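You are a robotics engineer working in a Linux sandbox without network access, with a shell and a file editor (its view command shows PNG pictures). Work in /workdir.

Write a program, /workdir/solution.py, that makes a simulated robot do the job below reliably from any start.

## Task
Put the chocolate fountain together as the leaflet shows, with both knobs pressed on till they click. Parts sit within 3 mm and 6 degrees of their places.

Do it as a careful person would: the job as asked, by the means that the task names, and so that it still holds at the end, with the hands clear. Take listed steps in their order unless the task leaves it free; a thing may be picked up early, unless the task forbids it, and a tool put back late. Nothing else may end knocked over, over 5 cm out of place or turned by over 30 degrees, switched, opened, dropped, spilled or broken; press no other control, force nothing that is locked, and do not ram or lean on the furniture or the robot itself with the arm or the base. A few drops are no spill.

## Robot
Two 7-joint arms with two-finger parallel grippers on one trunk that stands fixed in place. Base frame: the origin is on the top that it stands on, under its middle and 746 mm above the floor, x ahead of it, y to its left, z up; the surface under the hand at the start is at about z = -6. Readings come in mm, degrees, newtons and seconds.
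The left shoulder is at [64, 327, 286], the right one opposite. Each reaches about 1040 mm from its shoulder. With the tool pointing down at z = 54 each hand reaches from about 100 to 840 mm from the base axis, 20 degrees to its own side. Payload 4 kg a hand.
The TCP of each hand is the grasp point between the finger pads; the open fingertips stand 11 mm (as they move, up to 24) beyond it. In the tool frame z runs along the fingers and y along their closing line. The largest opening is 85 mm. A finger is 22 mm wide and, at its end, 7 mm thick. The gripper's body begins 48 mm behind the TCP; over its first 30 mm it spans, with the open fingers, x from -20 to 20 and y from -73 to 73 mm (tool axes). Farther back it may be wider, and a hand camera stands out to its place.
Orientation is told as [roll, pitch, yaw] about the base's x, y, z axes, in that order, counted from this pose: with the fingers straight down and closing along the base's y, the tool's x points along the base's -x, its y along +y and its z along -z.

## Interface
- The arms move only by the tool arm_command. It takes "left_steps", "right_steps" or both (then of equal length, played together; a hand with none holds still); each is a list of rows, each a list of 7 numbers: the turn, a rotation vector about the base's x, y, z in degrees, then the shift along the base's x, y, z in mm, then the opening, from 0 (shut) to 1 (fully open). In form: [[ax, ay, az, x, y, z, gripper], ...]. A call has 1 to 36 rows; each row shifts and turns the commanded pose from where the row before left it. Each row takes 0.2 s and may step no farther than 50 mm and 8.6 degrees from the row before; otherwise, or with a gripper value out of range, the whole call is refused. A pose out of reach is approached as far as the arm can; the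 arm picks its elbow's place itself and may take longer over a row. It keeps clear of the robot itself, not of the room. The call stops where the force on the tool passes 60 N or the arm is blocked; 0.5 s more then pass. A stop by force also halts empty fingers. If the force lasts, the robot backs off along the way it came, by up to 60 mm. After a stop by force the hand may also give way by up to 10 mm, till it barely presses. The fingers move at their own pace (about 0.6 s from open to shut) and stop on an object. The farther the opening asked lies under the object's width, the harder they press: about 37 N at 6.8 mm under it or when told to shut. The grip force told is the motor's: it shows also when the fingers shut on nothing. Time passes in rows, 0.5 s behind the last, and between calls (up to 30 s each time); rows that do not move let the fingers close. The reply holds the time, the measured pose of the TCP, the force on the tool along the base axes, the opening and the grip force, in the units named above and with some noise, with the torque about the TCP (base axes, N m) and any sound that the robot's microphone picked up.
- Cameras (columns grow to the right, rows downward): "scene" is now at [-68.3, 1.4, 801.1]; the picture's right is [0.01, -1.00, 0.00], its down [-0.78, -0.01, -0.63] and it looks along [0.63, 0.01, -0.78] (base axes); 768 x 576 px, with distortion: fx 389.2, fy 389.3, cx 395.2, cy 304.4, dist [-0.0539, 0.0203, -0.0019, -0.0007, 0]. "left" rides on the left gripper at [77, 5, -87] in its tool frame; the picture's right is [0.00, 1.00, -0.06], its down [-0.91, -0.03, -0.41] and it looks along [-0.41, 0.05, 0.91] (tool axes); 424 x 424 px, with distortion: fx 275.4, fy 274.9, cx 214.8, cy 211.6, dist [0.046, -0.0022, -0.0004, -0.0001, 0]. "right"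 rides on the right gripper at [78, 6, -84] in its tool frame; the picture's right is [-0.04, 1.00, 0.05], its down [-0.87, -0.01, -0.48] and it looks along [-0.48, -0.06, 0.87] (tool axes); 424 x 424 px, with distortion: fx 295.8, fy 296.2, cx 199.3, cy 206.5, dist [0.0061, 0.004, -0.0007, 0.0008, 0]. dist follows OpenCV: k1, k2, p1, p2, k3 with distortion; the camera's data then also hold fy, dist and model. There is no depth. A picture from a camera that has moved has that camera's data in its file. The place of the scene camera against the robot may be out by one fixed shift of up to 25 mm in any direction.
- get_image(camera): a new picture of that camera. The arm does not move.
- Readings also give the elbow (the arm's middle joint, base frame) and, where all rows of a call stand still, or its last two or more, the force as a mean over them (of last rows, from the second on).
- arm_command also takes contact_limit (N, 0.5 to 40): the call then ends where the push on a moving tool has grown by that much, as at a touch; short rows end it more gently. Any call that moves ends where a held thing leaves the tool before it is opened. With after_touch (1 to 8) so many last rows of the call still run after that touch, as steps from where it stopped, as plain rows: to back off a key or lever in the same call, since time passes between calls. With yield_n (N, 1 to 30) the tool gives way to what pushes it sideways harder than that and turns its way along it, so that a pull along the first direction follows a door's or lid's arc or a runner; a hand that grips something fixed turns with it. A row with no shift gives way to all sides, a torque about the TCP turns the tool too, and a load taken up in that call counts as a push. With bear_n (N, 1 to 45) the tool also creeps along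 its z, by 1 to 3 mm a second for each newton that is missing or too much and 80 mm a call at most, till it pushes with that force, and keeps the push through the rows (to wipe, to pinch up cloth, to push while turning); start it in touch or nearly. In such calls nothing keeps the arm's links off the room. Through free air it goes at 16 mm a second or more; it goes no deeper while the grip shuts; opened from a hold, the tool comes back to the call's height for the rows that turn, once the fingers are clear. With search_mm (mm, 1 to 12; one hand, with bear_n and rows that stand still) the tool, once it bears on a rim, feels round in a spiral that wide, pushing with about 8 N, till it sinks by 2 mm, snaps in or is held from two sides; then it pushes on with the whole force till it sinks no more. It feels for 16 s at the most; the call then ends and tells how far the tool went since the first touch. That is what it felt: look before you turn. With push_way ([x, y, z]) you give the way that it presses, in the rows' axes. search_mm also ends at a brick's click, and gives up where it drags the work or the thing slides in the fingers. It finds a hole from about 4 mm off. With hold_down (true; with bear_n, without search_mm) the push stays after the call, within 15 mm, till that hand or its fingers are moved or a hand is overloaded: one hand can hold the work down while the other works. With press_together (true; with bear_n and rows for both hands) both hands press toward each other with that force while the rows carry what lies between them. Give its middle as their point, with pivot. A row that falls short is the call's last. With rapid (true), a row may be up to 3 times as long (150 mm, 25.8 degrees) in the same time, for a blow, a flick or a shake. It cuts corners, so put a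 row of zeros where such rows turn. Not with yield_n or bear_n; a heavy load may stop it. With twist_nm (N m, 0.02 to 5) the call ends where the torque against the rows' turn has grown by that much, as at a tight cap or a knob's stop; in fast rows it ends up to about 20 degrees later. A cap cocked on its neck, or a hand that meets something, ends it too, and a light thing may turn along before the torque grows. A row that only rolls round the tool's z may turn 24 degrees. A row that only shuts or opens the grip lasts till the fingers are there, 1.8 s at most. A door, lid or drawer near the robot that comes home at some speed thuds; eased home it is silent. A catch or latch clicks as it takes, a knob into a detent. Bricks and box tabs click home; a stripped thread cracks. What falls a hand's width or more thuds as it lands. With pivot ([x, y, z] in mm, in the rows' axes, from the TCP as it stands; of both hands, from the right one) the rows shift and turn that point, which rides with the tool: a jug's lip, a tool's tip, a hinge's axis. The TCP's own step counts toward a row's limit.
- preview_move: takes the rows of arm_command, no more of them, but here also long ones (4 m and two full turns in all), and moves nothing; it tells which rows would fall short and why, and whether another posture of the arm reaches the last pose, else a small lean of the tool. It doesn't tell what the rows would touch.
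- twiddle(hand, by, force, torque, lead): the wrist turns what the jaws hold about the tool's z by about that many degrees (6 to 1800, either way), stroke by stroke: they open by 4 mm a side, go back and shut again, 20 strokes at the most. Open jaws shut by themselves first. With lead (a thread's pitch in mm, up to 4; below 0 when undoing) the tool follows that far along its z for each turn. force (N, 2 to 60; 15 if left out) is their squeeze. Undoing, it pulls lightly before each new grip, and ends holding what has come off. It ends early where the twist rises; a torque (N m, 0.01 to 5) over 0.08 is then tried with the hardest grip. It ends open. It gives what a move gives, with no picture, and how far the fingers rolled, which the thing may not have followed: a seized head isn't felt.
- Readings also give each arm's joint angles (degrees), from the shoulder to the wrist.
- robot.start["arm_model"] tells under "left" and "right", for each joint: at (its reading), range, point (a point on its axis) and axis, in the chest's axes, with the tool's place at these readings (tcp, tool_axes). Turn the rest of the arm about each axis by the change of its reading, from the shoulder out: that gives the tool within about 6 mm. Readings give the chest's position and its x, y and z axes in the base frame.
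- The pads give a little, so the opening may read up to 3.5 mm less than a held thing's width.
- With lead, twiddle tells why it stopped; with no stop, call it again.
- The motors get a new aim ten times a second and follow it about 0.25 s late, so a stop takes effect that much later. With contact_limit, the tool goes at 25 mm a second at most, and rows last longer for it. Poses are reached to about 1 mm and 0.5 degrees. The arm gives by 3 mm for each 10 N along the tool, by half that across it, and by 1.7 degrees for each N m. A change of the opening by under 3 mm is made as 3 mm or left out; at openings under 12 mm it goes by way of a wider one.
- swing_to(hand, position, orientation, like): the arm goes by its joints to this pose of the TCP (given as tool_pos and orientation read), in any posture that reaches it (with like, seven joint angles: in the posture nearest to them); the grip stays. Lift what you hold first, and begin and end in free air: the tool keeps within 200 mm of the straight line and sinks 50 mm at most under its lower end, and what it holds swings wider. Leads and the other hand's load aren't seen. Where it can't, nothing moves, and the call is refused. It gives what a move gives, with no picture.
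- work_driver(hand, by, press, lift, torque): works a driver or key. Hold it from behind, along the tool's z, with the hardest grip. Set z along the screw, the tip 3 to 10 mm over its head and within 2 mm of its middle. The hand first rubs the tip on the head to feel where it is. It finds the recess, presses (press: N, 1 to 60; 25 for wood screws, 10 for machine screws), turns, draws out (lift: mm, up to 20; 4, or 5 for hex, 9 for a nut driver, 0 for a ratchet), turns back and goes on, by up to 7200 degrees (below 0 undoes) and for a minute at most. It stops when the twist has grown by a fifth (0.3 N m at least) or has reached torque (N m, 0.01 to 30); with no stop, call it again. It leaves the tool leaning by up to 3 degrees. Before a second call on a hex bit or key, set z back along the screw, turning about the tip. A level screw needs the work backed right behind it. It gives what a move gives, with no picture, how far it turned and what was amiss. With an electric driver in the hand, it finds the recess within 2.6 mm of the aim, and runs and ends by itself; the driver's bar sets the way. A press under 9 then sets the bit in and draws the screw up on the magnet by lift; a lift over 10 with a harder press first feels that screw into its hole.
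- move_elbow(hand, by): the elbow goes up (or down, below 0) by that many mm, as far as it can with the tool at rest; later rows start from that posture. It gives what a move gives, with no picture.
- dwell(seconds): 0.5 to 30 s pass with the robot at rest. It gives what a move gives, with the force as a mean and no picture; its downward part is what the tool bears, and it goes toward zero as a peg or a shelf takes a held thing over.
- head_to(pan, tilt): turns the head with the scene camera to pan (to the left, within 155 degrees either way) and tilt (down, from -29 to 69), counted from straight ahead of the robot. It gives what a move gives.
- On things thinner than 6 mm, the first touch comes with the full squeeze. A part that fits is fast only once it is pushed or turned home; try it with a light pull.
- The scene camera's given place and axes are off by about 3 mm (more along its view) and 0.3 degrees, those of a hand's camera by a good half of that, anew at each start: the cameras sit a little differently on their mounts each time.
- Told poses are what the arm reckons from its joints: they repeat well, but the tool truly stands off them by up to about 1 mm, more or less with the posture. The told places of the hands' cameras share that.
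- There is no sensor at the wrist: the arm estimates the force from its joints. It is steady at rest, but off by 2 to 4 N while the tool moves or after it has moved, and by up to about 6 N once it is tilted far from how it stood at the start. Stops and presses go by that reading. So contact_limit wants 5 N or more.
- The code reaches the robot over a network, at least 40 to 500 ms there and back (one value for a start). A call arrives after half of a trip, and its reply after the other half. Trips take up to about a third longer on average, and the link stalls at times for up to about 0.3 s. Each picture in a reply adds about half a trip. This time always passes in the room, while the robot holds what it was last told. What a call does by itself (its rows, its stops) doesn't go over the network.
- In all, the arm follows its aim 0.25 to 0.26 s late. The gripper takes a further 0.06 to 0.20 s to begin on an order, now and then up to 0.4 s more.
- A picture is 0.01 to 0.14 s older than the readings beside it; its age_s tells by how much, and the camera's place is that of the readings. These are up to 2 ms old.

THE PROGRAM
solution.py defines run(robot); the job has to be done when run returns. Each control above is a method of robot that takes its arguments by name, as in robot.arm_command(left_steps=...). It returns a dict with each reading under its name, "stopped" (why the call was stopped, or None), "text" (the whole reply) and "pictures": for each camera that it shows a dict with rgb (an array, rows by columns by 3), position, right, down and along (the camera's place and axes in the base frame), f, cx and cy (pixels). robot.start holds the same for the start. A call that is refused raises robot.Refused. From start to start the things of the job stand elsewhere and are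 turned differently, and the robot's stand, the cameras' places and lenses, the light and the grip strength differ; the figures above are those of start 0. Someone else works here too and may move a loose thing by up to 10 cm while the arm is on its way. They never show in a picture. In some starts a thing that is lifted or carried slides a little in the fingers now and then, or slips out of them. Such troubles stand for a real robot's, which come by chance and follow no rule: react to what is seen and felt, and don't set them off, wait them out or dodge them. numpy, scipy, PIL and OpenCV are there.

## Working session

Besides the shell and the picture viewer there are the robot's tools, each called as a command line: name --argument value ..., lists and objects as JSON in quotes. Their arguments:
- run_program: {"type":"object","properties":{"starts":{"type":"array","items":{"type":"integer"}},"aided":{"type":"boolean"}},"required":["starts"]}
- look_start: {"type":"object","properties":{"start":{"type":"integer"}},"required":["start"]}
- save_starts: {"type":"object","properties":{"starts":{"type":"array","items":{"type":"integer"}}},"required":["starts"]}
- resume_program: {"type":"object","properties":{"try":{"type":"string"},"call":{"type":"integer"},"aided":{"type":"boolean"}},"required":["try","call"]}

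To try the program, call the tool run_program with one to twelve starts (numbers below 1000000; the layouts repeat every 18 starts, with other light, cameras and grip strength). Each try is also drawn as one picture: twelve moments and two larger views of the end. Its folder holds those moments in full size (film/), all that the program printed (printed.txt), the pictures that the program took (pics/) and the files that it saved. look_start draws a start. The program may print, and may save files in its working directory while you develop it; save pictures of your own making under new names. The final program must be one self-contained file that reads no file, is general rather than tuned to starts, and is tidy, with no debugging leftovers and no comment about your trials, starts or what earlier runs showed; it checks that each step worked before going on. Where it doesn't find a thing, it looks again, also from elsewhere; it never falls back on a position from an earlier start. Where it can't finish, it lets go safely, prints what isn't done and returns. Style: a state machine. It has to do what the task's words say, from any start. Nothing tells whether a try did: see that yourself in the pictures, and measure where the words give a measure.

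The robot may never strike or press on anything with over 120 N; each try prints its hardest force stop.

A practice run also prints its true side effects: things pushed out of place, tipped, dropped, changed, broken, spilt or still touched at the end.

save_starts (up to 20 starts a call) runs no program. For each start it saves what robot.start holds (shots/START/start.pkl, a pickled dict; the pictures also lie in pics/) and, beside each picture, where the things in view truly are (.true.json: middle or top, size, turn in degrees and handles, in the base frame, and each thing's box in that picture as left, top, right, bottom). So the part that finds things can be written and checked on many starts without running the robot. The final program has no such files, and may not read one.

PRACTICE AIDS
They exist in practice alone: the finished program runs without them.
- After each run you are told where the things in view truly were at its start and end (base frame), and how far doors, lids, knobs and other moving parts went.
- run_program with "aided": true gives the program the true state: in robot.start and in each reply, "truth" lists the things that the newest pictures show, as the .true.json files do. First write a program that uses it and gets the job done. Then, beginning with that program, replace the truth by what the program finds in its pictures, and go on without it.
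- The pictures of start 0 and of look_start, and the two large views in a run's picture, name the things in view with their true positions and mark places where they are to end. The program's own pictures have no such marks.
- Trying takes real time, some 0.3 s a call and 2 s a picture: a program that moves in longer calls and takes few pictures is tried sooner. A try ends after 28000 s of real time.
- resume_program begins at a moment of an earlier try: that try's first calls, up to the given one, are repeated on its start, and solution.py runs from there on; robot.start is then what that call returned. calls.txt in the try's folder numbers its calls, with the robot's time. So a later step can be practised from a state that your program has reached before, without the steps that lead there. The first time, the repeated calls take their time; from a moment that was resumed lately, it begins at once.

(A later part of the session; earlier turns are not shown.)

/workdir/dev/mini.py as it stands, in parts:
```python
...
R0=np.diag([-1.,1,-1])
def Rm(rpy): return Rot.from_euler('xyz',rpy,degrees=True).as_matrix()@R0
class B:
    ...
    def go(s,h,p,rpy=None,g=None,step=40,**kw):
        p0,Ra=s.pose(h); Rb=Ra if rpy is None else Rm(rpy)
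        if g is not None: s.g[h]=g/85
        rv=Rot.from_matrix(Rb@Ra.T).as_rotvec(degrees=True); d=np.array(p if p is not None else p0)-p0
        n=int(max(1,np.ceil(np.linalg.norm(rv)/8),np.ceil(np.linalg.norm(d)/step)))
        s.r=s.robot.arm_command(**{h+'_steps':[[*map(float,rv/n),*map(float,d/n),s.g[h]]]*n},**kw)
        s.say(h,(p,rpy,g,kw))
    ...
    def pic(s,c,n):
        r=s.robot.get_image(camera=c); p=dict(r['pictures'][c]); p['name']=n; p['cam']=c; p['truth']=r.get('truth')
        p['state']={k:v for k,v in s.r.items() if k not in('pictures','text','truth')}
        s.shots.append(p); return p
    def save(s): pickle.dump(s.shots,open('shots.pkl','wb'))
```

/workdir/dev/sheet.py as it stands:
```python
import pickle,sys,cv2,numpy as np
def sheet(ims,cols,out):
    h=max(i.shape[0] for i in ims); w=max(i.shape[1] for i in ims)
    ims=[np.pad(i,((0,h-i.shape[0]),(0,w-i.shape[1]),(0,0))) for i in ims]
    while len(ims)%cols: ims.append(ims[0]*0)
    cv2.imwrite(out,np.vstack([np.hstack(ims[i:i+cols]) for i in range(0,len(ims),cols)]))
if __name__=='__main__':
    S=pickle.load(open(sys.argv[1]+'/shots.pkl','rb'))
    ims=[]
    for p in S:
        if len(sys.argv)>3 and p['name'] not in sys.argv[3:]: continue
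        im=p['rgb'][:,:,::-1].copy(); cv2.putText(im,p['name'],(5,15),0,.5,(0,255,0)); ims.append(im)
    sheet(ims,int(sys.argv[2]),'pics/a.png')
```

```bash
cd /workdir && cut -c1-330 runs/005_start18/printed.txt | head -22; python3 dev/sheet.py runs/005_start18 4 tierL crown tierS boss side1 side2 side3 tube lying panel knob ring gripA gripB gripC
```

```text
([480, -250, 320], None, None, {}) -> 2.9 [480.1, -248.8, 320.3] [0.0, 0.0, 0.1] F [0.1, 1.9, 0.6] w 85.3 0.0 q [17.8, 16.3, 9.6, 84.8, -2.7, 79.1, 172.0]  
([480, -183, 130], [0, 0, 0], None, {}) -> 5.8 [480.8, -184.0, 129.8] [0.0, 0.0, 0.0] F [1.2, 0.7, -0.3] w 85.3 0.0 q [21.3, 30.1, 3.3, 101.9, -2.3, 48.0, 163.1]  
([460, -362, 110], [0, 0, 0], None, {}) -> 9.3 [459.4, -361.6, 110.4] [0.0, 0.0, 0.1] F [0.5, 1.9, -1.9] w 85.3 0.0 q [-21.6, 30.2, -23.6, 111.0, 17.4, 42.3, 167.9]  
([680, -207, 120], [0, 0, 0], None, {}) -> 13.2 [679.4, -208.4, 119.8] [0.0, 0.0, 0.0] F [-1.0, 0.8, 1.5] w 85.3 0.0 q [1.0, 55.6, -24.9, 56.6, 21.4, 71.7, 157.3]  
([560, -207, 200], [0, 0, 0], None, {}) -> 16.2 [560.6, -205.0, 199.6] [0.0, 0.0, 0.1] F [-0.4, 1.3, 0.8] w 85.3 0.1 q [-2.8, 36.4, -28.9, 80.4, 18.1, 67.8, 151.9]  
([520, 0, 200], [0, 0, 0], None, {}) -> 19.3 [520.1, -0.7, 200.5] [-0.2, 0.0, -0.4] F [0.1, 0.8, 0.7] w 85.3 0.0 q [22.1, 42.6, -27.1, 68.2, 18.9, 73.6, 131.3]  
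([520, 0, 125], [0, 0, 0], None, {}) -> 20.7 [519.7, -0.3, 124.8] [0.3, 0.1, 0.2] F [-0.3, 1.2, 2.6] w 85.3 0.0 q [21.7, 47.0, -26.3, 74.8, 21.1, 62.9, 129.8]  
([520, 0, 200], [0, 0, 0], None, {}) -> 23.5 [519.1, 1.0, 199.5] [0.0, -0.1, 0.0] F [-0.9, 0.5, 0.6] w 85.3 0.0 q [21.8, 42.7, -27.9, 68.5, 19.4, 73.2, 131.1]  
([540, -280, 200], [0, 0, 90], None, {}) -> 27.0 [534.6, -210.1, 200.0] [-0.3, -0.1, 67.2] F [-1.6, 0.0, 0.3] w 85.3 0.0 q [-18.3, 80.6, -116.9, 86.1, 81.8, 117.0, 175.3]  {'right hand out of reach, approached as far as the arm can': 'row 10 (row 10: joint 6, 7 at its end (1 is at the shoulder); short by 24.0 mm and 8.0 degrees)
([500, -440, 150], [0, -60, 90], None, {}) -> 28.3 [530.8, -218.0, 197.0] [0.3, -2.6, 67.7] F [-1.9, 2.2, 0.1] w 85.3 0.0 q [-20.2, 82.9, -120.1, 88.6, 82.5, 117.4, 175.4]  {'right hand out of reach, approached as far as the arm can': 'row 1 (row 1: joint 6, 7 at its end (1 is at the shoulder); short by 20.0 mm and 5.0 degrees)'
([470, -420, 50], [0, -80, 90], None, {}) -> 30.1 [525.6, -226.4, 190.1] [0.5, -6.0, 68.2] F [-1.0, -0.8, 0.6] w 85.3 0.1 q [-22.6, 86.2, -123.8, 92.5, 83.7, 117.4, 175.2]  {'right hand out of reach, approached as far as the arm can': 'row 1 (row 1: joint 6, 7 at its end (1 is at the shoulder); short by 12.0 mm and 4.0 degrees)'
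([470, -420, 200], [0, -60, 90], None, {}) -> 31.9 [523.0, -230.2, 190.0] [0.6, -7.1, 68.2] F [-1.2, 0.2, 0.4] w 85.3 0.0 q [-23.7, 86.6, -124.4, 93.6, 83.4, 116.9, 175.2]  {'right hand out of reach, approached as far as the arm can': 'row 1 (row 1: joint 6, 7 at its end (1 is at the shoulder); short by 21.0 mm and 6.0 degrees)'
([520, -150, 110], [0, -80, 90], None, {}) -> 33.0 [521.8, -225.6, 186.0] [1.2, -10.8, 68.6] F [0.7, -0.5, 0.9] w 85.3 0.0 q [-23.9, 90.1, -128.6, 95.8, 85.3, 117.5, 175.1]  {'right hand out of reach, approached as far as the arm can': 'row 1 (row 1: joint 6, 7 at its end (1 is at the shoulder); short by 5.0 mm and 4.0 degrees)'
([520, -200, 300], [0, -70, 90], None, {}) -> 34.8 [521.1, -224.6, 188.8] [1.5, -12.0, 68.9] F [0.2, 0.2, 0.5] w 85.3 0.0 q [-24.3, 90.3, -129.3, 96.1, 84.8, 116.9, 175.5]  {'right hand out of reach, approached as far as the arm can': 'row 1 (row 1: joint 6, 7 at its end (1 is at the shoulder); short by 12.0 mm and 6.0 degrees)'
([570, 247, 140], [0, 0, 0], None, {}) -> 37.9 [570.1, 246.8, 140.2] [0.0, 0.0, 0.0] F [0.3, -0.4, -0.7] w 85.3 0.1 q [150.4, -63.5, 98.4, 87.7, 63.0, 83.6, 125.4]  
([700, 238, 70], [0, -20, 0], None, {}) -> 41.1 [700.0, 238.7, 69.2] [0.1, -20.0, 0.1] F [-0.9, 1.4, -0.8] w 85.3 0.1 q [154.1, -70.5, 106.6, 86.5, 86.9, 65.1, 118.7]  
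([600, 238, 200], [0, 0, 0], None, {}) -> 43.9 [599.5, 237.7, 200.7] [0.0, -0.2, -0.1] F [0.5, 1.7, -0.7] w 85.3 0.0 q [154.4, -60.4, 97.1, 75.6, 59.7, 90.9, 131.7]  
([530, 140, 150], [0, 0, 0], None, {}) -> 45.7 [530.0, 140.1, 150.1] [0.2, 0.1, 0.0] F [-0.8, 0.8, -0.6] w 85.3 0.0 q [162.4, -61.1, 99.1, 88.9, 60.6, 82.8, 113.0]  
([530, 340, 250], [0, 0, 0], None, {}) -> 49.4 [530.7, 339.3, 250.9] [-0.1, 0.0, -0.1] F [0.8, 0.4, -1.0] w 85.3 0.0 q [135.2, -54.8, 87.3, 87.0, 54.8, 93.9, 135.8]  
([480, 351, 70], [0, 0, 0], None, {}) -> 52.2 [480.6, 351.8, 69.9] [-0.1, 0.0, -0.1] F [-0.2, -1.7, 1.0] w 85.3 0.0 q [130.9, -66.7, 98.3, 111.4, 70.5, 74.3, 122.2]  
([390, 368, 60], [0, 0, 0], None, {}) -> 54.4 [389.9, 367.6, 60.1] [-0.1, -0.2, -0.1] F [1.3, -0.5, -0.5] w 85.3 0.0 q [122.4, -64.5, 96.3, 128.6, 73.2, 69.6, 113.4]  
([420, 368, 250], [0, 0, -90], None, {}) -> 58.8 [411.8, 366.6, 206.8] [-0.2, 0.3, -69.6] F [-0.2, -0.1, -0.3] w 85.3 0.1 q [131.7, -79.4, 54.5, 112.7, 63.8, 117.4, 175.3]  {'left hand out of reach, approached as far as the arm can': 'row 10 (row 10: joint 6, 7 at its end (1 is at the shoulder); short by 11.0 mm and 5.0 degrees)
```

View /workdir/pics/a.png

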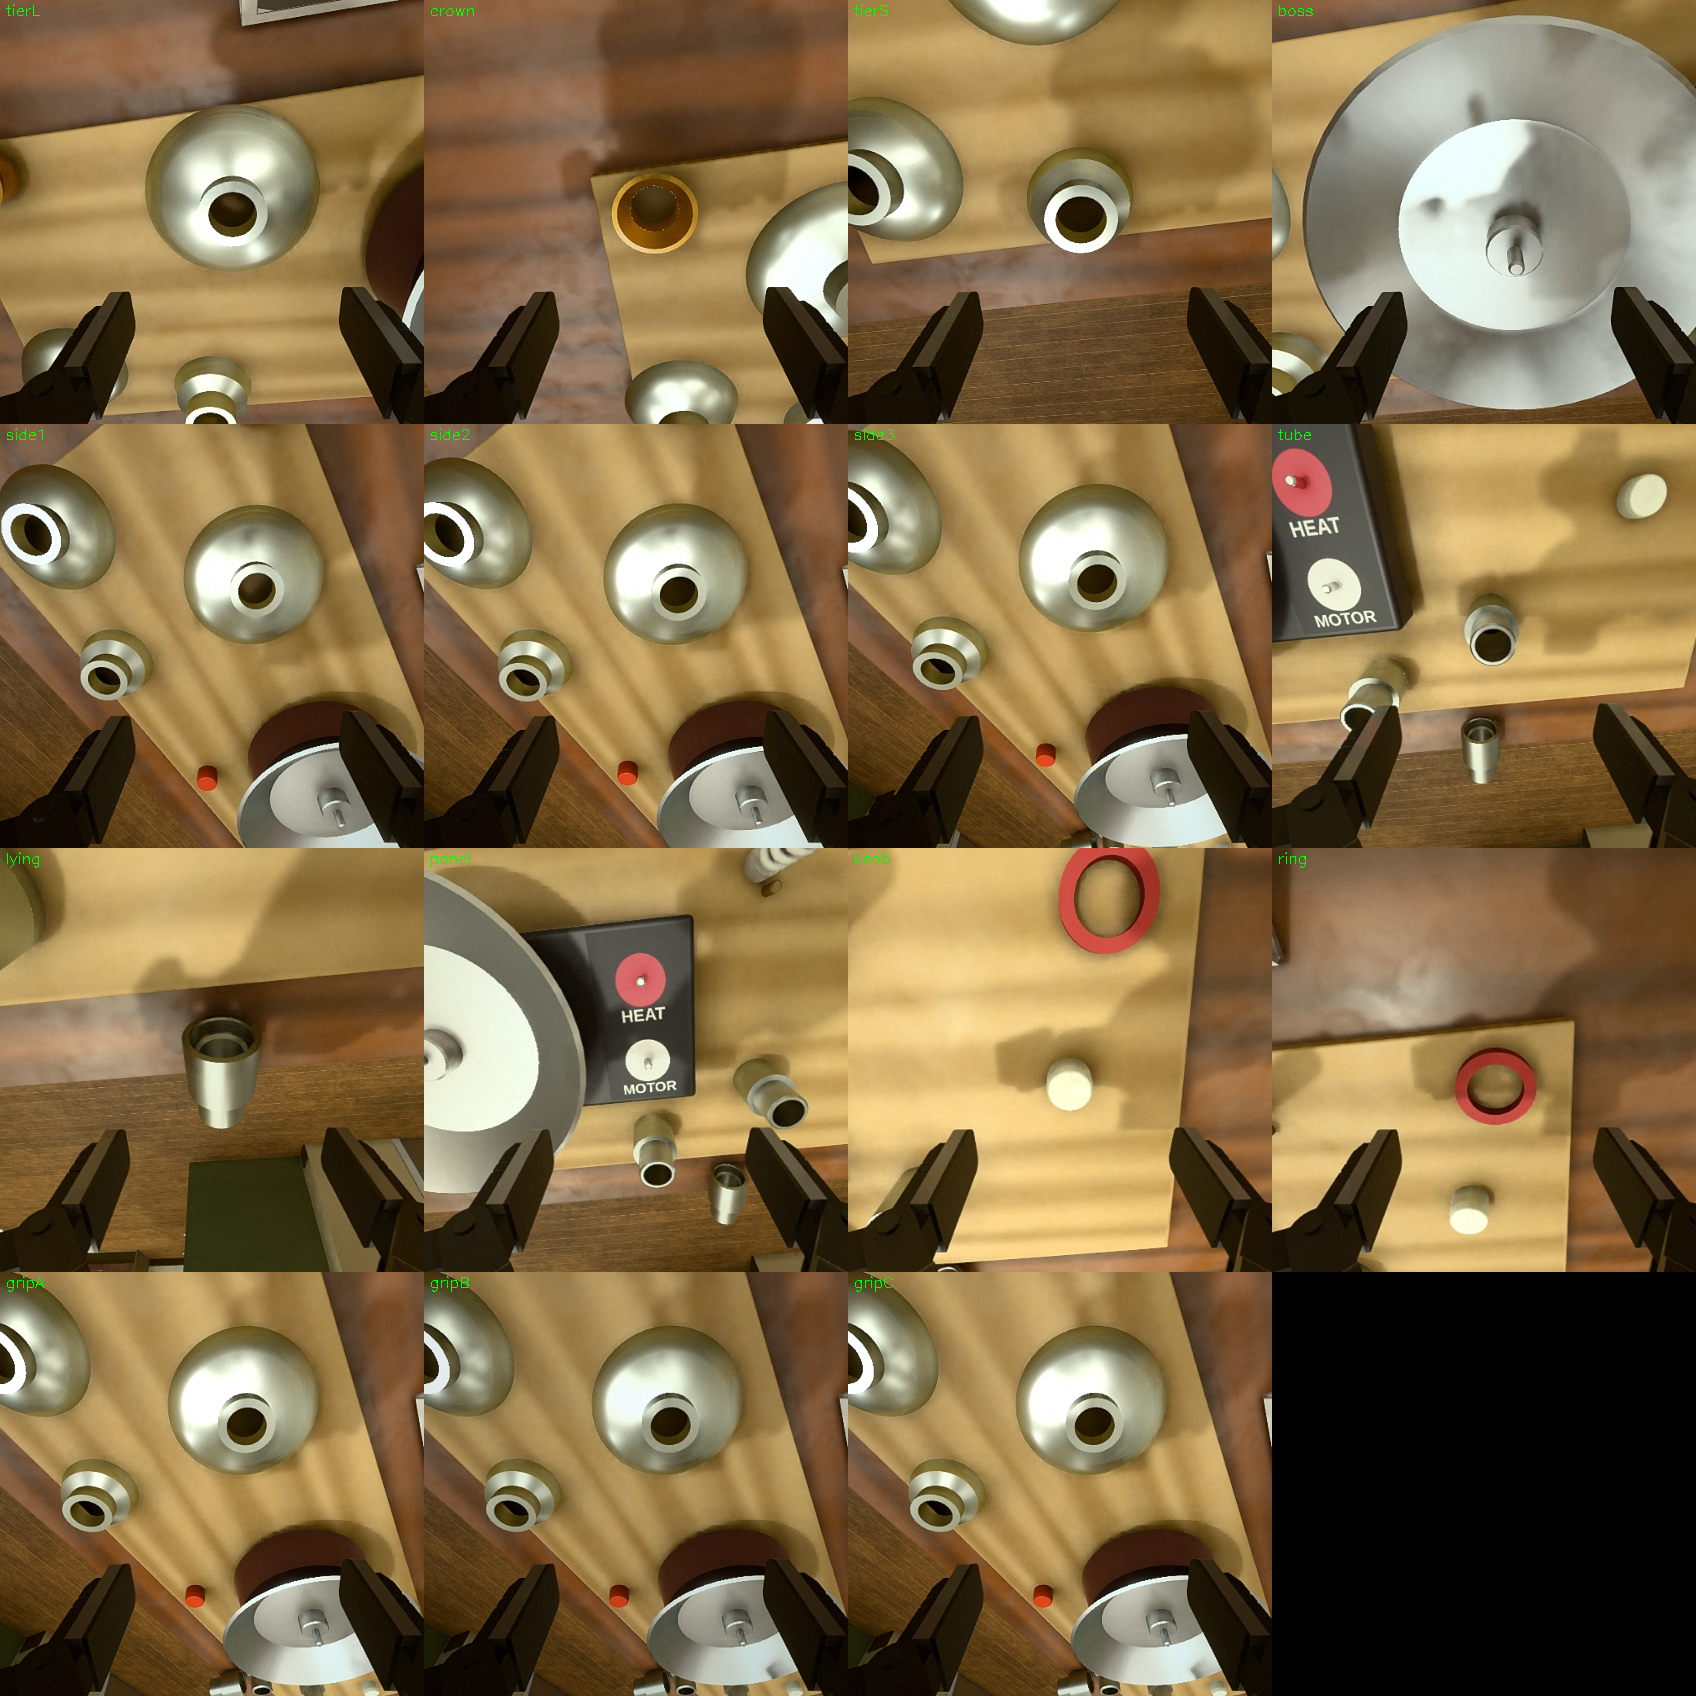

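```bash
cd /workdir && cat > dev/kin0.py <<'E'
def turns(axis, ang):
    x,y,z=axis; K=np.array([[0,-z,y],[z,0,-x],[-y,x,0.]])
    a=np.radians(np.asarray(ang,float))[...,None,None]
    return np.eye(3)+np.sin(a)*K+(1-np.cos(a))*(K@K)
class Kin:
    def __init__(s,m,cp,ca):
        A=np.array(ca).T; s.at=np.array(m['at']); s.lim=np.array(m['range'])
        s.pt=np.array(m['point'])@A.T+cp; s.ax=np.array(m['axis'])@A.T; s.ax/=np.linalg.norm(s.ax,axis=1)[:,None]
        s.tcp=A@m['tcp']+cp; s.Rt=A@np.array(m['tool_axes']).T
    def fk(s,q):
        q=np.asarray(q,float); R=np.broadcast_to(np.eye(3),q.shape[:-1]+(3,3)); t=np.zeros(q.shape[:-1]+(3,)); P=[];X=[]
        for i in range(7):
            p=R@s.pt[i]+t; P.append(p); X.append(R@s.ax[i])
            R=R@turns(s.ax[i],q[...,i]-s.at[i]); t=p-R@s.pt[i]
        return R@s.tcp+t,R@s.Rt,np.stack(P,-2),np.stack(X,-2)
    def ik(s,p,R,n=60):
        rng=np.random.default_rng(0); home=np.array([0,30,0,90,0,60,0.])
        q=home+rng.normal(size=(n,7))*[40,20,50,20,60,40,90]
        for it in range(60):
            pp,RR,P,X=s.fk(q)
            e=np.concatenate([(p-pp)/300,Rot.from_matrix(R@RR.transpose(0,2,1)).as_rotvec()],1)
            J=np.concatenate([np.cross(X,pp[:,None]-P)/300,X],2).transpose(0,2,1)
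            dq=(J.transpose(0,2,1)@np.linalg.solve(J@J.transpose(0,2,1)+1e-3*np.eye(6),e[...,None]))[...,0]
            q=np.clip(q+np.clip(np.degrees(dq),-20,20),s.lim[:,0]+5,s.lim[:,1]-5)
        ok=(np.abs(e).max(1)<1e-3)&(q[:,1]>0)
        if not ok.any(): return None
        c=np.where(ok,-P[:,3,2]+np.abs(q-home)@[1,0,1,0,1,0,0],1e9)
        return q[c.argmin()]
E
cat dev/mini.py dev/kin0.py - > /tmp/t.py <<'E'
np.set_printoptions(precision=3,suppress=True,linewidth=150)
for s in (0,1,14):
  d=pickle.load(open(f'shots/{s}/start.pkl','rb'))
  for h in('left','right'):
    k=Kin(d['arm_model'][h],d['chest position'],d['chest axes'])
    p,R,P,X=k.fk(np.zeros(7))
    print(h,p,R.ravel()); 
    if s<1: print(np.hstack([P,X]))
for s in list(range(18))+[18,19,20,23,32,35,36,37]:
  d=pickle.load(open(f'shots/{s}/start.pkl','rb')); o=''
  for h in ('left','right'):
    R=Rm(d[h+'_orientation']); c=d['pictures'][h]
    o+=f" {np.round(d[h+'_joint angles']).astype(int)} {np.round(R.T@(c['position']-d[h+'_tool_pos']))} {np.round(R.T@c['along'],2)} {c['f']:.0f}"
  print(s,o, d['pictures']['scene']['f'])
E
python3 /tmp/t.py | sed 's/  */ /g'
```

```text
left [ 60.016 328.693 1330.404] [-1. 0. 0. -0. -1. -0. 0. -0. 1.]
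[[ 59.9 330. 157.5 0. 0. -1. ]
 [ 59.864 335.353 285.8 0. 1. 0. ]
 [ 59.912 341.745 496.225 0. -0. 1. ]
 [ 59.924 335.339 706.522 0. 1. 0. ]
 [ 59.943 328.924 914.94 0. -0. 1. ]
 [ 59.93 328.767 1020.904 0. 1. -0. ]
 [ 59.989 328.641 1188.404 0. -0. 1. ]]
right [ 59.978 -328.676 1330.556] [-1. 0. 0. -0. -1. -0. 0. -0. 1.]
[[ 59.9 -330. 157.5 0. 0. 1. ]
 [ 59.9 -335.376 285.8 -0. 1. 0. ]
 [ 59.868 -341.723 496.205 -0. 0. -1. ]
 [ 59.876 -335.338 706.639 -0. 1. 0. ]
 [ 59.961 -329.053 915.076 -0. 0. -1. ]
 [ 59.968 -328.834 1021.056 -0. 1. 0. ]
 [ 60.012 -328.667 1188.456 -0. 0. -1. ]]
left [ 59.962 328.74 1330.293] [-1. 0. -0. -0. -1. 0. -0. 0. 1.]
right [ 60.1 -328.674 1330.352] [-1. -0. -0. 0. -1. -0. -0. -0. 1.]
left [ 60.007 328.58 1330.486] [-1. 0. -0. -0. -1. -0. -0. -0. 1.]
right [ 60.39 -328.747 1330.573] [-1. 0. 0. -0. -1. -0. 0. -0. 1.]
0 [123 -43 77 96 42 95 133] [ 77. 6. -87.] [-0.41 0.05 0.91] 275 [ 44 20 -2 82 1 79 134] [ 77. 7. -84.] [-0.48 -0.06 0.87] 296 389.2
1 [ 2 13 -26 86 6 82 151] [ 81. -4. -83.] [-0.39 0.05 0.92] 261 [-30 32 -67 86 29 81 142] [ 75. 4. -84.] [-0.5 -0. 0.86] 303 354.8
2 [ 21 20 54 78 -16 90 -149] [ 81. 6. -81.] [-0.45 -0.04 0.89] 253 [ 17 26 -26 80 11 76 137] [ 81. -5. -80.] [-0.4 0.04 0.92] 271 412.8
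3 [ 20 28 56 81 -23 83 -144] [ 81. -4. -80.] [-0.37 0.03 0.93] 280 [ 38 17 -7 86 2 77 135] [ 76. -3. -82.] [-0.4 0.05 0.91] 273 329.5
4 [129 -28 80 93 28 92 132] [ 76. 5. -85.] [-0.48 -0.05 0.87] 258 [ 39 17 -6 81 2 82 135] [ 74. 4. -83.] [-0.36 -0.04 0.93] 270 321.7
5 [ 27 16 62 94 -15 79 -143] [ 81. 5. -85.] [-0.44 -0.02 0.9 ] 313 [ 48 20 2 77 -1 83 135] [ 78. 0. -86.] [-0.46 -0.03 0.89] 258 415.9
6 [120 -36 81 94 35 92 141] [ 81. 3. -85.] [-0.36 0.06 0.93] 267 [ 18 26 -24 82 11 75 137] [ 83. 2. -84.] [-0.36 0.01 0.93] 304 369.0
7 [108 -20 74 97 20 89 145] [ 79. 6. -87.] [-0.37 -0.03 0.93] 254 [ 28 13 -15 85 3 82 137] [ 75. -4. -81.] [-0.45 0.03 0.89] 300 424.7
8 [ 11 8 36 92 -5 81 -154] [ 82. -5. -81.] [-0.48 0.01 0.88] 301 [ 52 24 4 76 -2 80 132] [ 84. 6. -86.] [-0.39 -0.02 0.92] 302 397.1
9 [ 40 23 69 88 -21 84 -150] [ 81. 2. -80.] [-0.46 0.03 0.89] 275 [ 42 20 -3 87 1 73 134] [ 80. 6. -81.] [-0.39 -0.04 0.92] 253 347.4
10 [133 -35 77 95 34 93 123] [ 77. -1. -85.] [-0.46 -0.03 0.89] 307 [ -1 23 -43 86 16 77 137] [ 73. -2. -83.] [-0.48 -0.03 0.88] 291 413.1
11 [-11 17 -47 83 12 85 144] [ 78. 2. -84.] [-0.42 -0.04 0.91] 272 [-33 31 -69 86 29 83 143] [ 82. 1. -82.] [-0.37 0.04 0.93] 307 318.7
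12 [123 -31 74 97 30 92 130] [ 75. -4. -86.] [-0.41 -0.02 0.91] 288 [ 28 13 -15 84 4 83 137] [ 79. 4. -81.] [-0.47 -0.01 0.88] 300 377.5
13 [-44 24 -82 100 24 78 137] [ 75. -4. -84.] [-0.47 0.04 0.88] 248 [ 33 15 -11 86 3 79 136] [ 80. 3. -84.] [-0.5 -0. 0.86] 288 311.1
14 [-23 29 -56 87 25 77 145] [ 74. -3. -83.] [-0.51 -0.05 0.86] 274 [ 16 7 -21 88 2 85 143] [ 82. 0. -85.] [-0.38 0.06 0.92] 321 356.4
15 [-26 19 -64 85 17 87 142] [ 79. -5. -86.] [-0.47 0.01 0.88] 281 [ 1 22 -38 85 13 78 140] [ 78. 2. -81.] [-0.41 -0.03 0.91] 322 373.5
16 [125 -38 82 92 38 93 138] [ 80. -2. -81.] [-0.5 -0.06 0.87] 291 [ 22 24 -17 79 7 78 141] [ 78. 2. -83.] [-0.4 0.01 0.92] 310 321.4
17 [ -8 12 -35 89 7 82 153] [ 78. 3. -87.] [-0.44 0.07 0.9 ] 260 [ 9 22 -31 81 12 80 140] [ 78. 4. -86.] [-0.39 -0.02 0.92] 295 350.7
18 [126 -44 74 92 43 100 131] [ 78. -5. -81.] [-0.4 0.01 0.92] 258 [ 45 18 0 75 0 86 136] [ 79. -0. -86.] [-0.36 -0.05 0.93] 286 329.2
19 [-18 14 -46 97 11 73 150] [ 74. 5. -82.] [-0.45 -0.06 0.89] 256 [-10 15 -41 89 10 80 148] [ 74. 6. -82.] [-0.49 0.03 0.87] 255 324.1
20 [-51 38 -95 88 38 94 138] [ 74. 3. -83.] [-0.44 0.05 0.9 ] 291 [ 43 17 0 79 0 84 136] [ 77. -3. -87.] [-0.49 -0.03 0.87] 278 444.5
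23 [ 1 19 39 84 -12 81 -142] [ 82. -1. -86.] [-0.48 0.02 0.88] 261 [ 25 26 -15 80 7 74 140] [ 75. 6. -83.] [-0.37 0.05 0.93] 273 360.1
32 [ -34 23 20 77 -8 81 -126] [ 82. -1. -82.] [-0.48 -0.07 0.87] 280 [ -6 18 -40 91 12 75 145] [ 77. 5. -85.] [-0.45 0.03 0.89] 293 415.6
35 [-14 16 -44 98 12 71 148] [ 76. -3. -81.] [-0.41 0.01 0.91] 246 [ -1 19 -39 80 12 85 143] [ 77. -4. -83.] [-0.49 -0.01 0.87] 254 428.0
36 [100 -15 74 96 14 88 153] [ 77. 3. -81.] [-0.46 0.03 0.89] 287 [ 7 18 -45 84 12 83 128] [ 75. 0. -83.] [-0.35 0.06 0.93] 330 332.8
37 [-30 36 -74 85 35 84 136] [ 80. -3. -84.] [-0.4 -0.06 0.92] 261 [-15 18 -53 82 14 87 142] [ 77. -0. -80.] [-0.46 -0.02 0.89] 266 331.2
```

```bash
cd /workdir && cat >> dev/kin0.py <<'E'
def tilted(az,tilt,flip=False):
    R=Rot.from_euler('yz',[180-tilt,az],degrees=True).as_matrix()@np.diag([-1.,-1,1])
    return R@np.diag([-1.,-1,1]) if flip else R
def rpy(R): return [float(v) for v in Rot.from_matrix(R@R0).as_euler('xyz',degrees=True)]
class B2(B):
    def __init__(s,robot):
        super().__init__(robot); d=robot.start
        s.k={h:Kin(d['arm_model'][h],d['chest position'],d['chest axes']) for h in('left','right')}
    def sw(s,h,p,az,tilt,flip=False):
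        R=tilted(az,tilt,flip); q=s.k[h].ik(np.array(p,float),R)
        if q is None: print('no ik',p,az,tilt); return
        q0=np.array(s.r[h+'_joint angles']); t0=s.r['clock']
        try: s.r=s.robot.swing_to(hand=h,position=list(map(float,p)),orientation=rpy(R),like=list(map(float,q)))
        except s.robot.Refused as e: print('refused',e,p,az,tilt,q.round()); return
        r=s.r
        print(h,p,az,tilt,'dq',(q-q0).round(),'dt %.1f'%(r['clock']-t0),'qerr',(r[h+'_joint angles']-q).round(1),'perr',(np.array(r[h+'_tool_pos'])-p).round(1),'F',r[h+'_contact_force'],r['stopped'] or '')
E
cat dev/mini.py dev/kin0.py - > solution.py <<'E'
def run(robot):
    b=B2(robot)
    b.sw('right',[480,-330,350],0,0)
    b.sw('left',[480,330,350],0,0)
    b.sw('right',[540,-300,250],60,60); b.pic('right','r0')
    b.sw('right',[540,-460,150],80,80); b.pic('right','side1')
    b.sw('right',[540,-470,50],80,85); b.pic('right','side2')
    b.sw('right',[540,-460,200],80,80)
    b.sw('right',[520,-140,120],85,80); b.pic('right','side3')
    b.sw('right',[515,-60,125],85,65); b.pic('right','side4')
    b.sw('right',[500,-120,300],85,85)
    b.sw('left',[500,60,220],0,0); b.pic('right','gripA')
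    b.sw('left',[500,60,220],-90,0); b.pic('right','gripB')
    b.sw('left',[500,60,220],90,0); b.pic('right','gripC')
    b.go('left',None,g=40); b.pic('right','gripD')
    b.sw('left',[500,60,220],0,0); b.pic('right','gripE')
    b.sw('left',[500,60,140],0,0); b.pic('right','gripF')
    b.go('left',[500,60,300],g=85)
    b.sw('right',[500,-330,300],60,60)
    b.sw('left',[450,380,300],-70,60)
    b.sw('left',[410,330,120],-90,70); b.pic('left','auger')
    b.sw('left',[410,330,60],-90,75); b.pic('left','auger2')
    b.sw('left',[540,340,60],-75,80); b.pic('left','tube2')
    b.sw('left',[540,340,250],-75,60)
    b.sw('left',[690,300,200],-65,45)
    b.sw('left',[690,290,40],-70,45); b.pic('left','lying')
    b.sw('left',[690,300,200],-65,45)
    b.sw('left',[400,290,260],-90,30)
    b.sw('left',[400,250,190],-90,30); b.pic('left','augertop')
    b.save()
E
```

```text
(no output)
```

run_program --starts '[18]' --aided true

```text
start 18: the program ran to its end; ended at 111 s after 43 calls; force stops 0; side effects: none; picture: runs/006_start18/film.png
truly, at the start (base frame, mm): seal ring middle [382.0, 368.0, 11.0]; auger middle [397.0, 221.0, 84.0], turned -156.0 degrees; tower tube middle [709.0, 238.0, 13.0], turned 91.0 degrees; large fountain tier middle [469.0, -183.0, 26.0], turned -5.0 degrees; tower tube middle [621.0, 152.0, 38.0], turned -125.0 degrees; medium fountain tier middle [644.0, -343.0, 26.0], turned 8.0 degrees; tower tube middle [562.0, 247.0, 38.0], turned 163.0 degrees; small fountain tier middle [668.0, -207.0, 26.0], turned -100.0 degrees; fountain crown middle [445.0, -362.0, 20.0], turned -30.0 degrees; motor knob middle [474.0, 351.0, 16.0], turned -122.0 degrees; chocolate fountain leaflet middle [238.0, 35.0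, 131.0], turned 95.0 degrees; chocolate fountain base middle [509.0, 41.0, 52.0], turned 96.0 degrees; fountain work board middle [531.0, 16.0, 8.0], turned 96.0 degrees
truly, at the end (base frame, mm): seal ring middle [382.0, 368.0, 11.0]; auger middle [397.0, 221.0, 84.0], turned -156.0 degrees; tower tube middle [709.0, 238.0, 13.0], turned 91.0 degrees; large fountain tier middle [469.0, -183.0, 26.0], turned -5.0 degrees; tower tube middle [621.0, 152.0, 38.0], turned -125.0 degrees; medium fountain tier middle [644.0, -343.0, 26.0], turned 8.0 degrees; tower tube middle [562.0, 247.0, 38.0], turned 163.0 degrees; small fountain tier middle [668.0, -207.0, 26.0], turned -100.0 degrees; fountain crown middle [445.0, -362.0, 20.0], turned -30.0 degrees; heat knob middle [649.0, -20.0, 16.0], turned 80.0 degrees; motor knob middle [474.0, 351.0, 16.0], turned -122.0 degrees; chocolate fountain base middle [509.0, 41.0, 52.0], turned 96.0 degrees; chocolate fountain leaflet middle [238.0, 35.0, 131.0], turned 95.0 degrees; fountain work board middle [531.0, 16.0, 8.0], turned 96.0 degrees
rr [ 1.1 -0.1  1.6  0.3 -0.8 -0.2  0.8] perr [ 0.   0.1 -0.4] F [-0.3, 0.9, -1.8] 
(None, None, 40, {}) -> 63.6 [499.9, 60.1, 219.5] [0.2, 0.1, -90.2] F [-0.3, 0.9, -1.7] w 40.0 0.1 q [32.0, 31.9, 0.8, 79.3, -0.3, 68.7, -120.9]  {'left_mean force': [-0.34, 0.89, -1.69], 'right_mean force': [1.12, 0.36, -0.17]}
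left [500, 60, 220] 0 0 dq [ 0.  0.  0. -0. -0.  0. 90.] dt 6.3 qerr [-0.8  0.1 -1.5 -0.2  0.9  0.2 -1. ] perr [-0.1  0.1 -0.3] F [-0.9, 0.1, -1.2] 
left [500, 60, 140] 0 0 dq [  0.   5.   0.   7.  -0. -12.   0.] dt 2.5 qerr [-0.1  0.1 -0.3 -0.1  0.3  0.2 -0.5] perr [-0.1  0.2  0.1] F [-0.1, 0.3, 0.1] 
([500, 60, 300], None, 85, {}) -> 74.8 [500.3, 59.8, 300.7] [-0.1, 0.0, -179.8] F [0.1, -0.6, -2.2] w 85.3 0.0 q [31.3, 29.2, -0.2, 68.7, 0.2, 82.1, -31.8]  
right [500, -330, 300] 60 60 dq [-22. -19.   3.   1.  16. -14. -19.] dt 3.0 qerr [-0.4  0.1 -0.4 -0.1 -0.   0.1  0.2] perr [0.3 0.1 0.5] F [1.0, 0.0, 0.6] 
left [450, 380, 300] -70 60 dq [-78.  -3.  -2.  36. -51.   4. 168.] dt 9.7 qerr [-1.   0.1 -1.4 -0.1  0.4 -0.4 -0.3] perr [ 0.2 -0.2  0.4] F [-0.1, 1.4, -1.7] 
left [410, 330, 120] -90 70 dq [ 7. 29.  2. -0.  5. -4. 28.] dt 2.5 qerr [-1.5  0.1 -2.2 -0.   1.1 -1.3 -1.1] perr [-0.2 -0.3 -0.1] F [1.0, 1.3, -0.2] 
left [410, 330, 60] -90 75 dq [ 2. 11.  4. -5. -3.  3.  7.] dt 2.5 qerr [-1.2  0.1 -1.8 -0.1  1.  -1.  -0.7] perr [-0.2  0.4  0. ] F [1.1, 1.6, -0.5] 
left [540, 340, 60] -75 80 dq [  5.   5.   2. -11. -19.   5.  -7.] dt 2.8 qerr [ 0.4  0.   0.7  0.1 -0.5  0.6  0.2] perr [ 0.  -0.4 -0.1] F [0.5, 1.8, -0.5] 
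left [540, 340, 250] -75 60 dq [  3. -35.  -2.   6.  11.  -6. -28.] dt 3.3 qerr [-0.4 -0.1 -0.5  0.   0.3 -0.2 -0.3] perr [-0.3  0.   0.6] F [1.0, 2.1, -2.6] 
left [690, 300, 200] -65 45 dq [ 18.   7.   3. -17.   3. -18. -25.] dt 2.5 qerr [ 0.5  0.1  0.8 -0.1 -0.6  0.5  0.3] perr [ 0.5 -0.3  0. ] F [-1.4, 2.6, -2.6] 
left [690, 290, 40] -70 45 dq [-0. 16. -2. -0. -4. -7. 16.] dt 2.0 qerr [-0.9  0.2 -1.8 -0.1  1.4 -0.9 -0.9] perr [ 0.2 -0.2 -0.1] F [-0.4, 1.3, -1.5] 
left [690, 300, 200] -65 45 dq [  1. -16.   3.   0.   4.   8. -16.] dt 2.6 qerr [ 0.4 -0.1  0.7  0.3 -0.7  0.3  0.3] perr [-0.3 -0.2  0.3] F [1.1, 1.5, -1.9] 
left [400, 290, 260] -90 30 dq [ -2. -32.  -2.  32.  23.   7.  12.] dt 2.7 qerr [ 1.  -0.2  1.1  0.2 -0.2 -0.   0.4] perr [-0.6 -0.1  0. ] F [0.0, 0.2, -1.4] 
left [400, 250, 190] -90 30 dq [  6.   6.  -0.   9.  -6. -14.   4.] dt 2.0 qerr [-2.1  0.1 -2.9 -0.1  0.9 -0.6 -1.1] perr [-0.7 -0.6 -0.4] F [-2.0, 1.2, -1.5]
```

```bash
cd /workdir && cut -c1-250 runs/006_start18/printed.txt | sed 's/  */ /g'| head -18; python3 dev/sheet.py runs/006_start18 4
```

```text
right [480, -330, 350] 0 0 dq [ -46. -3. -2. 6. 0. -3. -136.] dt 7.8 qerr [ 2.1 -0.1 2.6 0.1 -0.6 -0.1 0.8] perr [ 0.2 -0.3 -0.2] F [-0.4, 1.1, -1.5] 
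left [480, 330, 350] 0 0 dq [-127. 59. -75. -11. -42. -16. -131.] dt 7.8 qerr [ 0.6 0.1 0.7 -0.1 0. 0.1 0.2] perr [0.1 0.1 0. ] F [-1.2, -1.4, -0.1] 
right [540, -300, 250] 60 60 dq [-30. 15. 1. 31. -70. -16. 138.] dt 8.0 qerr [-1.5 0.2 -1.9 -0.2 0.6 -0.6 -0.5] perr [-0.2 -0.3 -0.3] F [-0.4, 0.0, 1.3] 
right [540, -460, 150] 80 80 dq [-18. 40. -6. -44. 18. 35. 5.] dt 3.8 qerr [-0.9 -0.1 -1.7 0.2 1.1 -1.1 -0.8] perr [-0.1 -0.4 0.4] F [0.6, 0.1, 0.9] 
right [540, -470, 50] 80 85 dq [ 2. 16. 7. -12. -5. 6. 6.] dt 2.5 qerr [-1.1 0.3 -2.6 -0.3 2. -1.1 -0.9] perr [-0.1 0.1 0.2] F [-0.5, -2.0, 0.0] 
right [540, -460, 200] 80 80 dq [ 3. -21. 6. 14. -4. 2. -4.] dt 2.7 qerr [-0.6 0. -1.3 -0. 0.8 -0.7 -0.2] perr [ 0. 0. -0.1] F [-1.2, 0.5, 0.2] 
right [520, -140, 120] 85 80 dq [ 32. -1. 2. 34. -22. -23. 25.] dt 2.7 qerr [-1.5 0.2 -2.2 -0.2 0.9 -1.5 -0.3] perr [ 0. 0.3 -0.1] F [0.9, -1.9, 1.3] 
right [515, -60, 125] 85 65 dq [ 9. -12. -6. 6. -4. -22. -8.] dt 2.9 qerr [-0.6 0.3 -0.8 -0.2 0.5 -0.3 -0.1] perr [-0.1 -0.1 -0.2] F [0.6, 0.0, -1.0] 
right [500, -120, 300] 85 85 dq [ -7. -10. 6. 1. 2. 29. -6.] dt 3.2 qerr [-1.1 -0.1 -1.5 0. 0.4 -0.9 -0.2] perr [-0.1 -0.2 0.5] F [0.9, 0.5, 0.0] 
left [500, 60, 220] 0 0 dq [ 33. 17. 2. -2. -1. -15. -31.] dt 2.7 qerr [ 0.1 0. -0.1 0.1 0.3 -0.1 -0.3] perr [-0.2 -0.6 -0.4] F [1.3, 2.5, 0.5] 
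left [500, 60, 220] -90 0 dq [-2. 0. -3. -0. 1. 0. 89.] dt 6.3 qerr [-0.7 0. -1.3 0.2 0.9 -0.1 -0.8] perr [-0.1 -0.1 -0.4] F [-0.3, -0.5, -0.7] 
left [500, 60, 220] 90 0 dq [ 1. -0. 2. -0. -1. 0. -179.] dt 10.8 qerr [ 1.1 -0.1 1.6 0.3 -0.8 -0.2 0.8] perr [ 0. 0.1 -0.4] F [-0.3, 0.9, -1.8] 
(None, None, 40, {}) -> 63.6 [499.9, 60.1, 219.5] [0.2, 0.1, -90.2] F [-0.3, 0.9, -1.7] w 40.0 0.1 q [32.0, 31.9, 0.8, 79.3, -0.3, 68.7, -120.9] {'left_mean force': [-0.34, 0.89, -1.69], 'right_mean force': [1.12, 0.36, -0.17]}
left [500, 60, 220] 0 0 dq [ 0. 0. 0. -0. -0. 0. 90.] dt 6.3 qerr [-0.8 0.1 -1.5 -0.2 0.9 0.2 -1. ] perr [-0.1 0.1 -0.3] F [-0.9, 0.1, -1.2] 
left [500, 60, 140] 0 0 dq [ 0. 5. 0. 7. -0. -12. 0.] dt 2.5 qerr [-0.1 0.1 -0.3 -0.1 0.3 0.2 -0.5] perr [-0.1 0.2 0.1] F [-0.1, 0.3, 0.1] 
([500, 60, 300], None, 85, {}) -> 74.8 [500.3, 59.8, 300.7] [-0.1, 0.0, -179.8] F [0.1, -0.6, -2.2] w 85.3 0.0 q [31.3, 29.2, -0.2, 68.7, 0.2, 82.1, -31.8] 
right [500, -330, 300] 60 60 dq [-22. -19. 3. 1. 16. -14. -19.] dt 3.0 qerr [-0.4 0.1 -0.4 -0.1 -0. 0.1 0.2] perr [0.3 0.1 0.5] F [1.0, 0.0, 0.6] 
left [450, 380, 300] -70 60 dq [-78. -3. -2. 36. -51. 4. 168.] dt 9.7 qerr [-1. 0.1 -1.4 -0.1 0.4 -0.4 -0.3] perr [ 0.2 -0.2 0.4] F [-0.1, 1.4, -1.7] 
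```

View /workdir/pics/a.png

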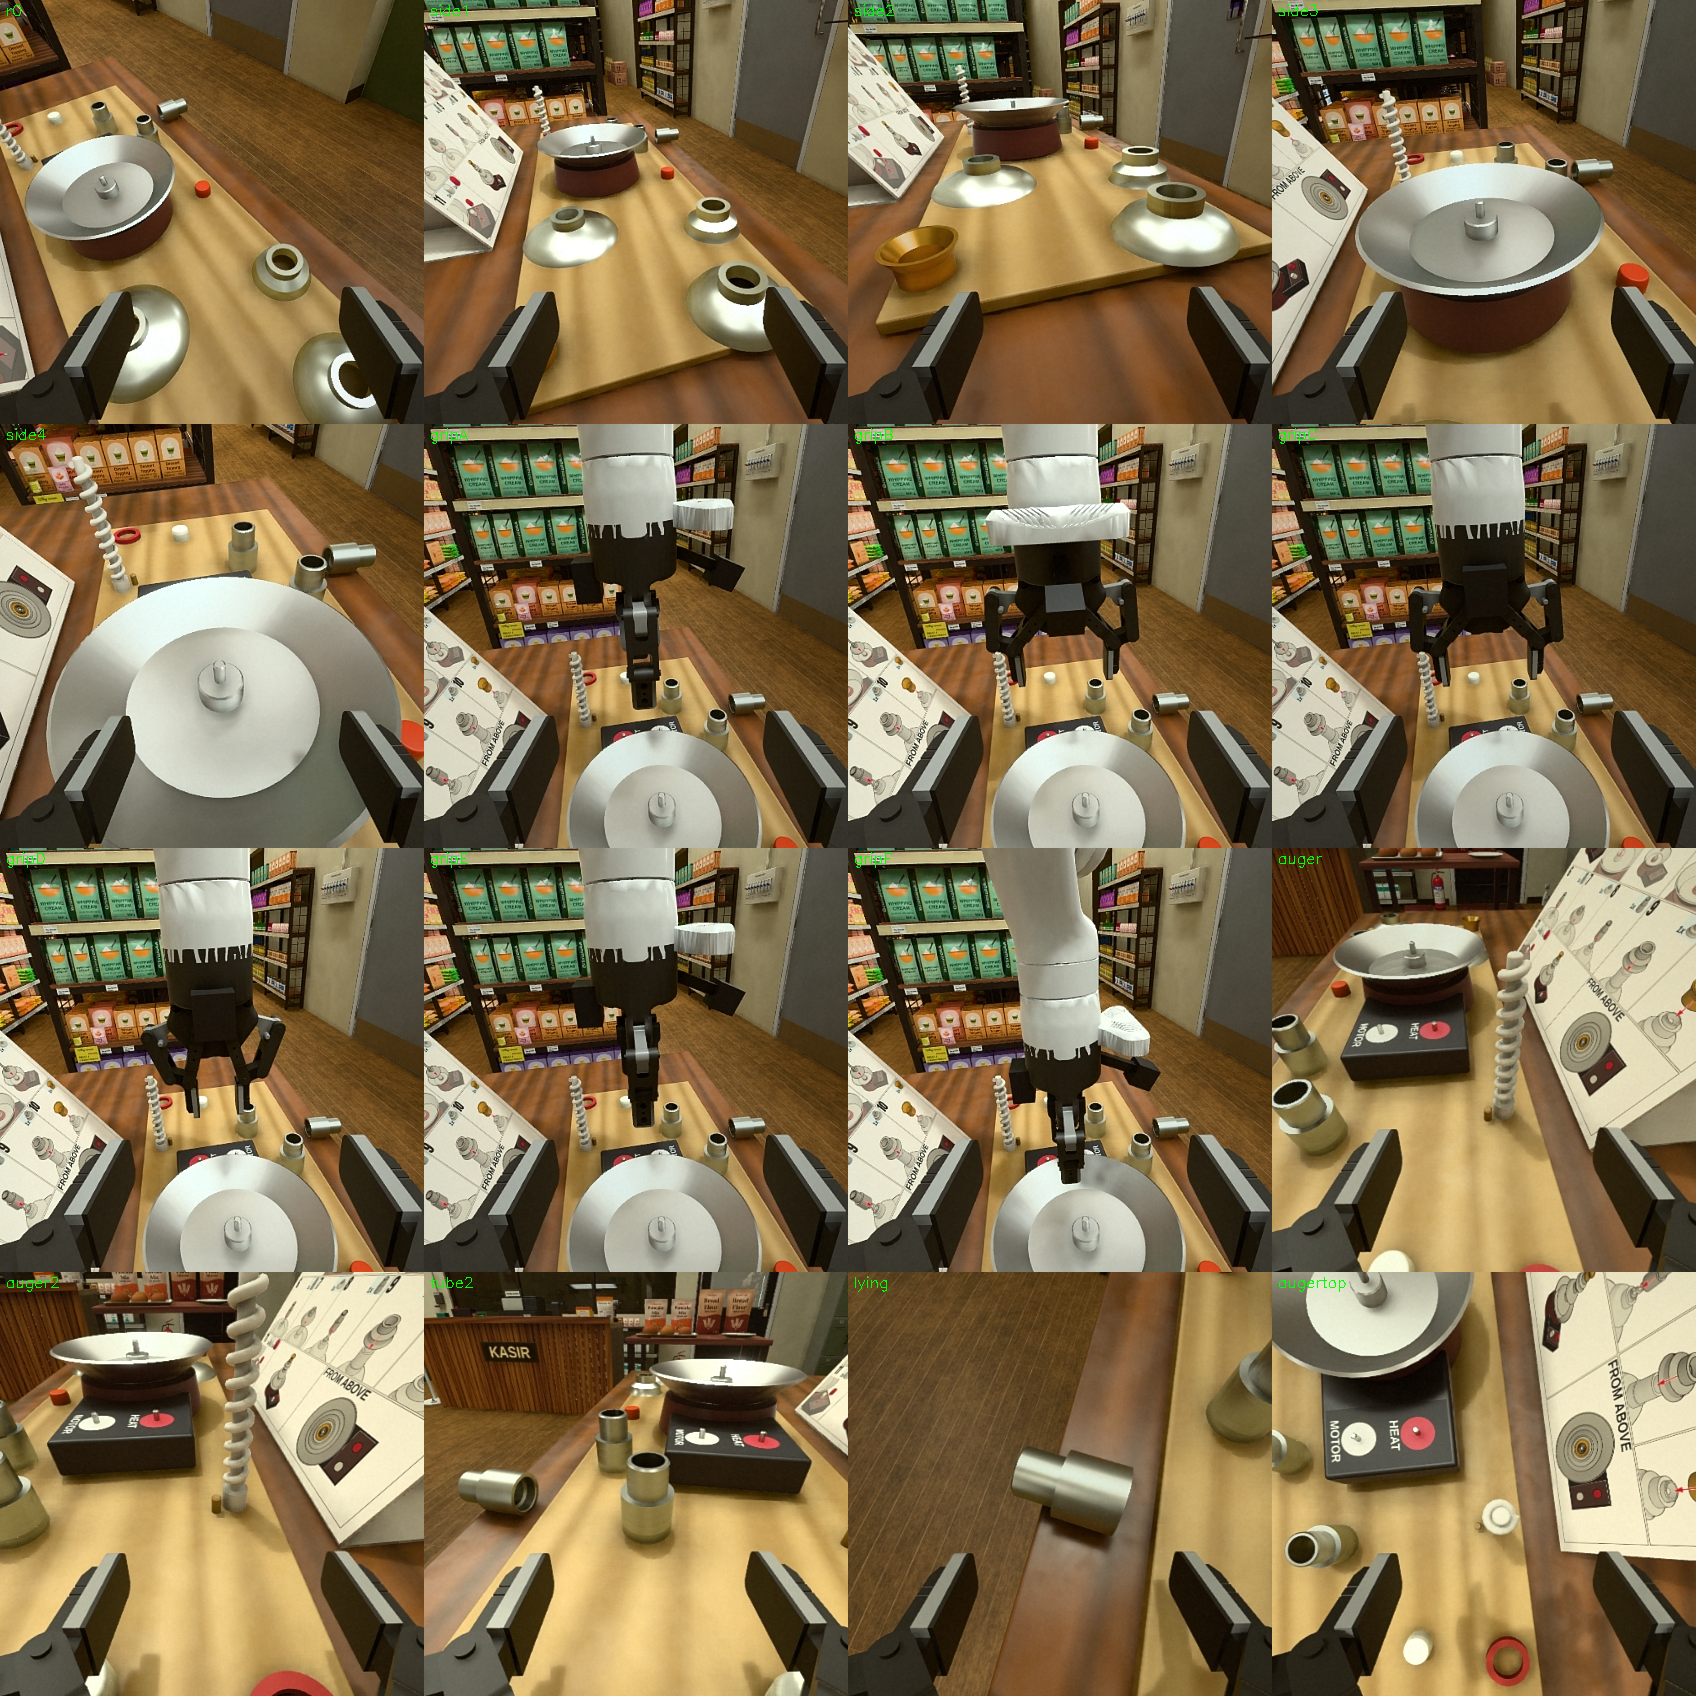

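```bash
cd /workdir && cat > dev/rect.py <<'E'
import pickle,cv2,numpy as np,sys
sys.path.insert(0,'dev')
from sheet import sheet
from mini import Rm
def proj(p,X):
    A=np.array([p['right'],p['down'],p['along']]); c=(X-p['position'])@A.T
    x=c[...,0]/c[...,2]; y=c[...,1]/c[...,2]; k1,k2,p1,p2,k3=p['dist']; r=x*x+y*y; g=1+k1*r+k2*r*r
    return np.stack([p['f']*(x*g+2*p1*x*y+p2*(r+2*x*x))+p['cx'],p['fy']*(y*g+p1*(r+2*y*y)+2*p2*x*y)+p['cy']],-1)
def rect(p,o,u,v,ur,vr,k,grid=10):
    U,V=np.meshgrid(np.arange(ur[0],ur[1],1/k),np.arange(vr[1],vr[0],-1/k))
    m=proj(p,np.array(o)+U[...,None]*u+V[...,None]*v).astype(np.float32)
    im=cv2.remap(p['rgb'][:,:,::-1],m[...,0],m[...,1],cv2.INTER_CUBIC); im=(255*(im/255)**.7).astype(np.uint8); ov=im.copy()
    for a in range(-400,400,grid):
        x=int((a-ur[0])*k); y=int((vr[1]-a)*k)
        cv2.line(ov,(x,0),(x,9999),(0,255,0)); cv2.line(ov,(0,y),(9999,y),(0,255,0))
    im=cv2.addWeighted(im,.75,ov,.25,0)
    for a in range(-400,400,grid*2):
        cv2.putText(im,str(a),(int((a-ur[0])*k)-8,10),0,.35,(0,255,255)); cv2.putText(im,str(a),(0,int((vr[1]-a)*k)+3),0,.35,(0,255,255))
    return im
if __name__=='__main__':
    S={p['name']:p for p in pickle.load(open('runs/006_start18/shots.pkl','rb'))}
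    ims=[]
    for n,ax in (('gripE',0),('gripC',1),('gripD',1)):
        p=S[n]; R=Rm(p['state']['left_orientation']); o=p['state']['left_tool_pos']
        ims.append(rect(p,o,R[:,ax],-R[:,2],(-80,110 if ax==0 else 80),(-40,190),3))
    sheet(ims,3,'pics/a.png')
E
python3 dev/rect.py
```

```text
(no output)
```

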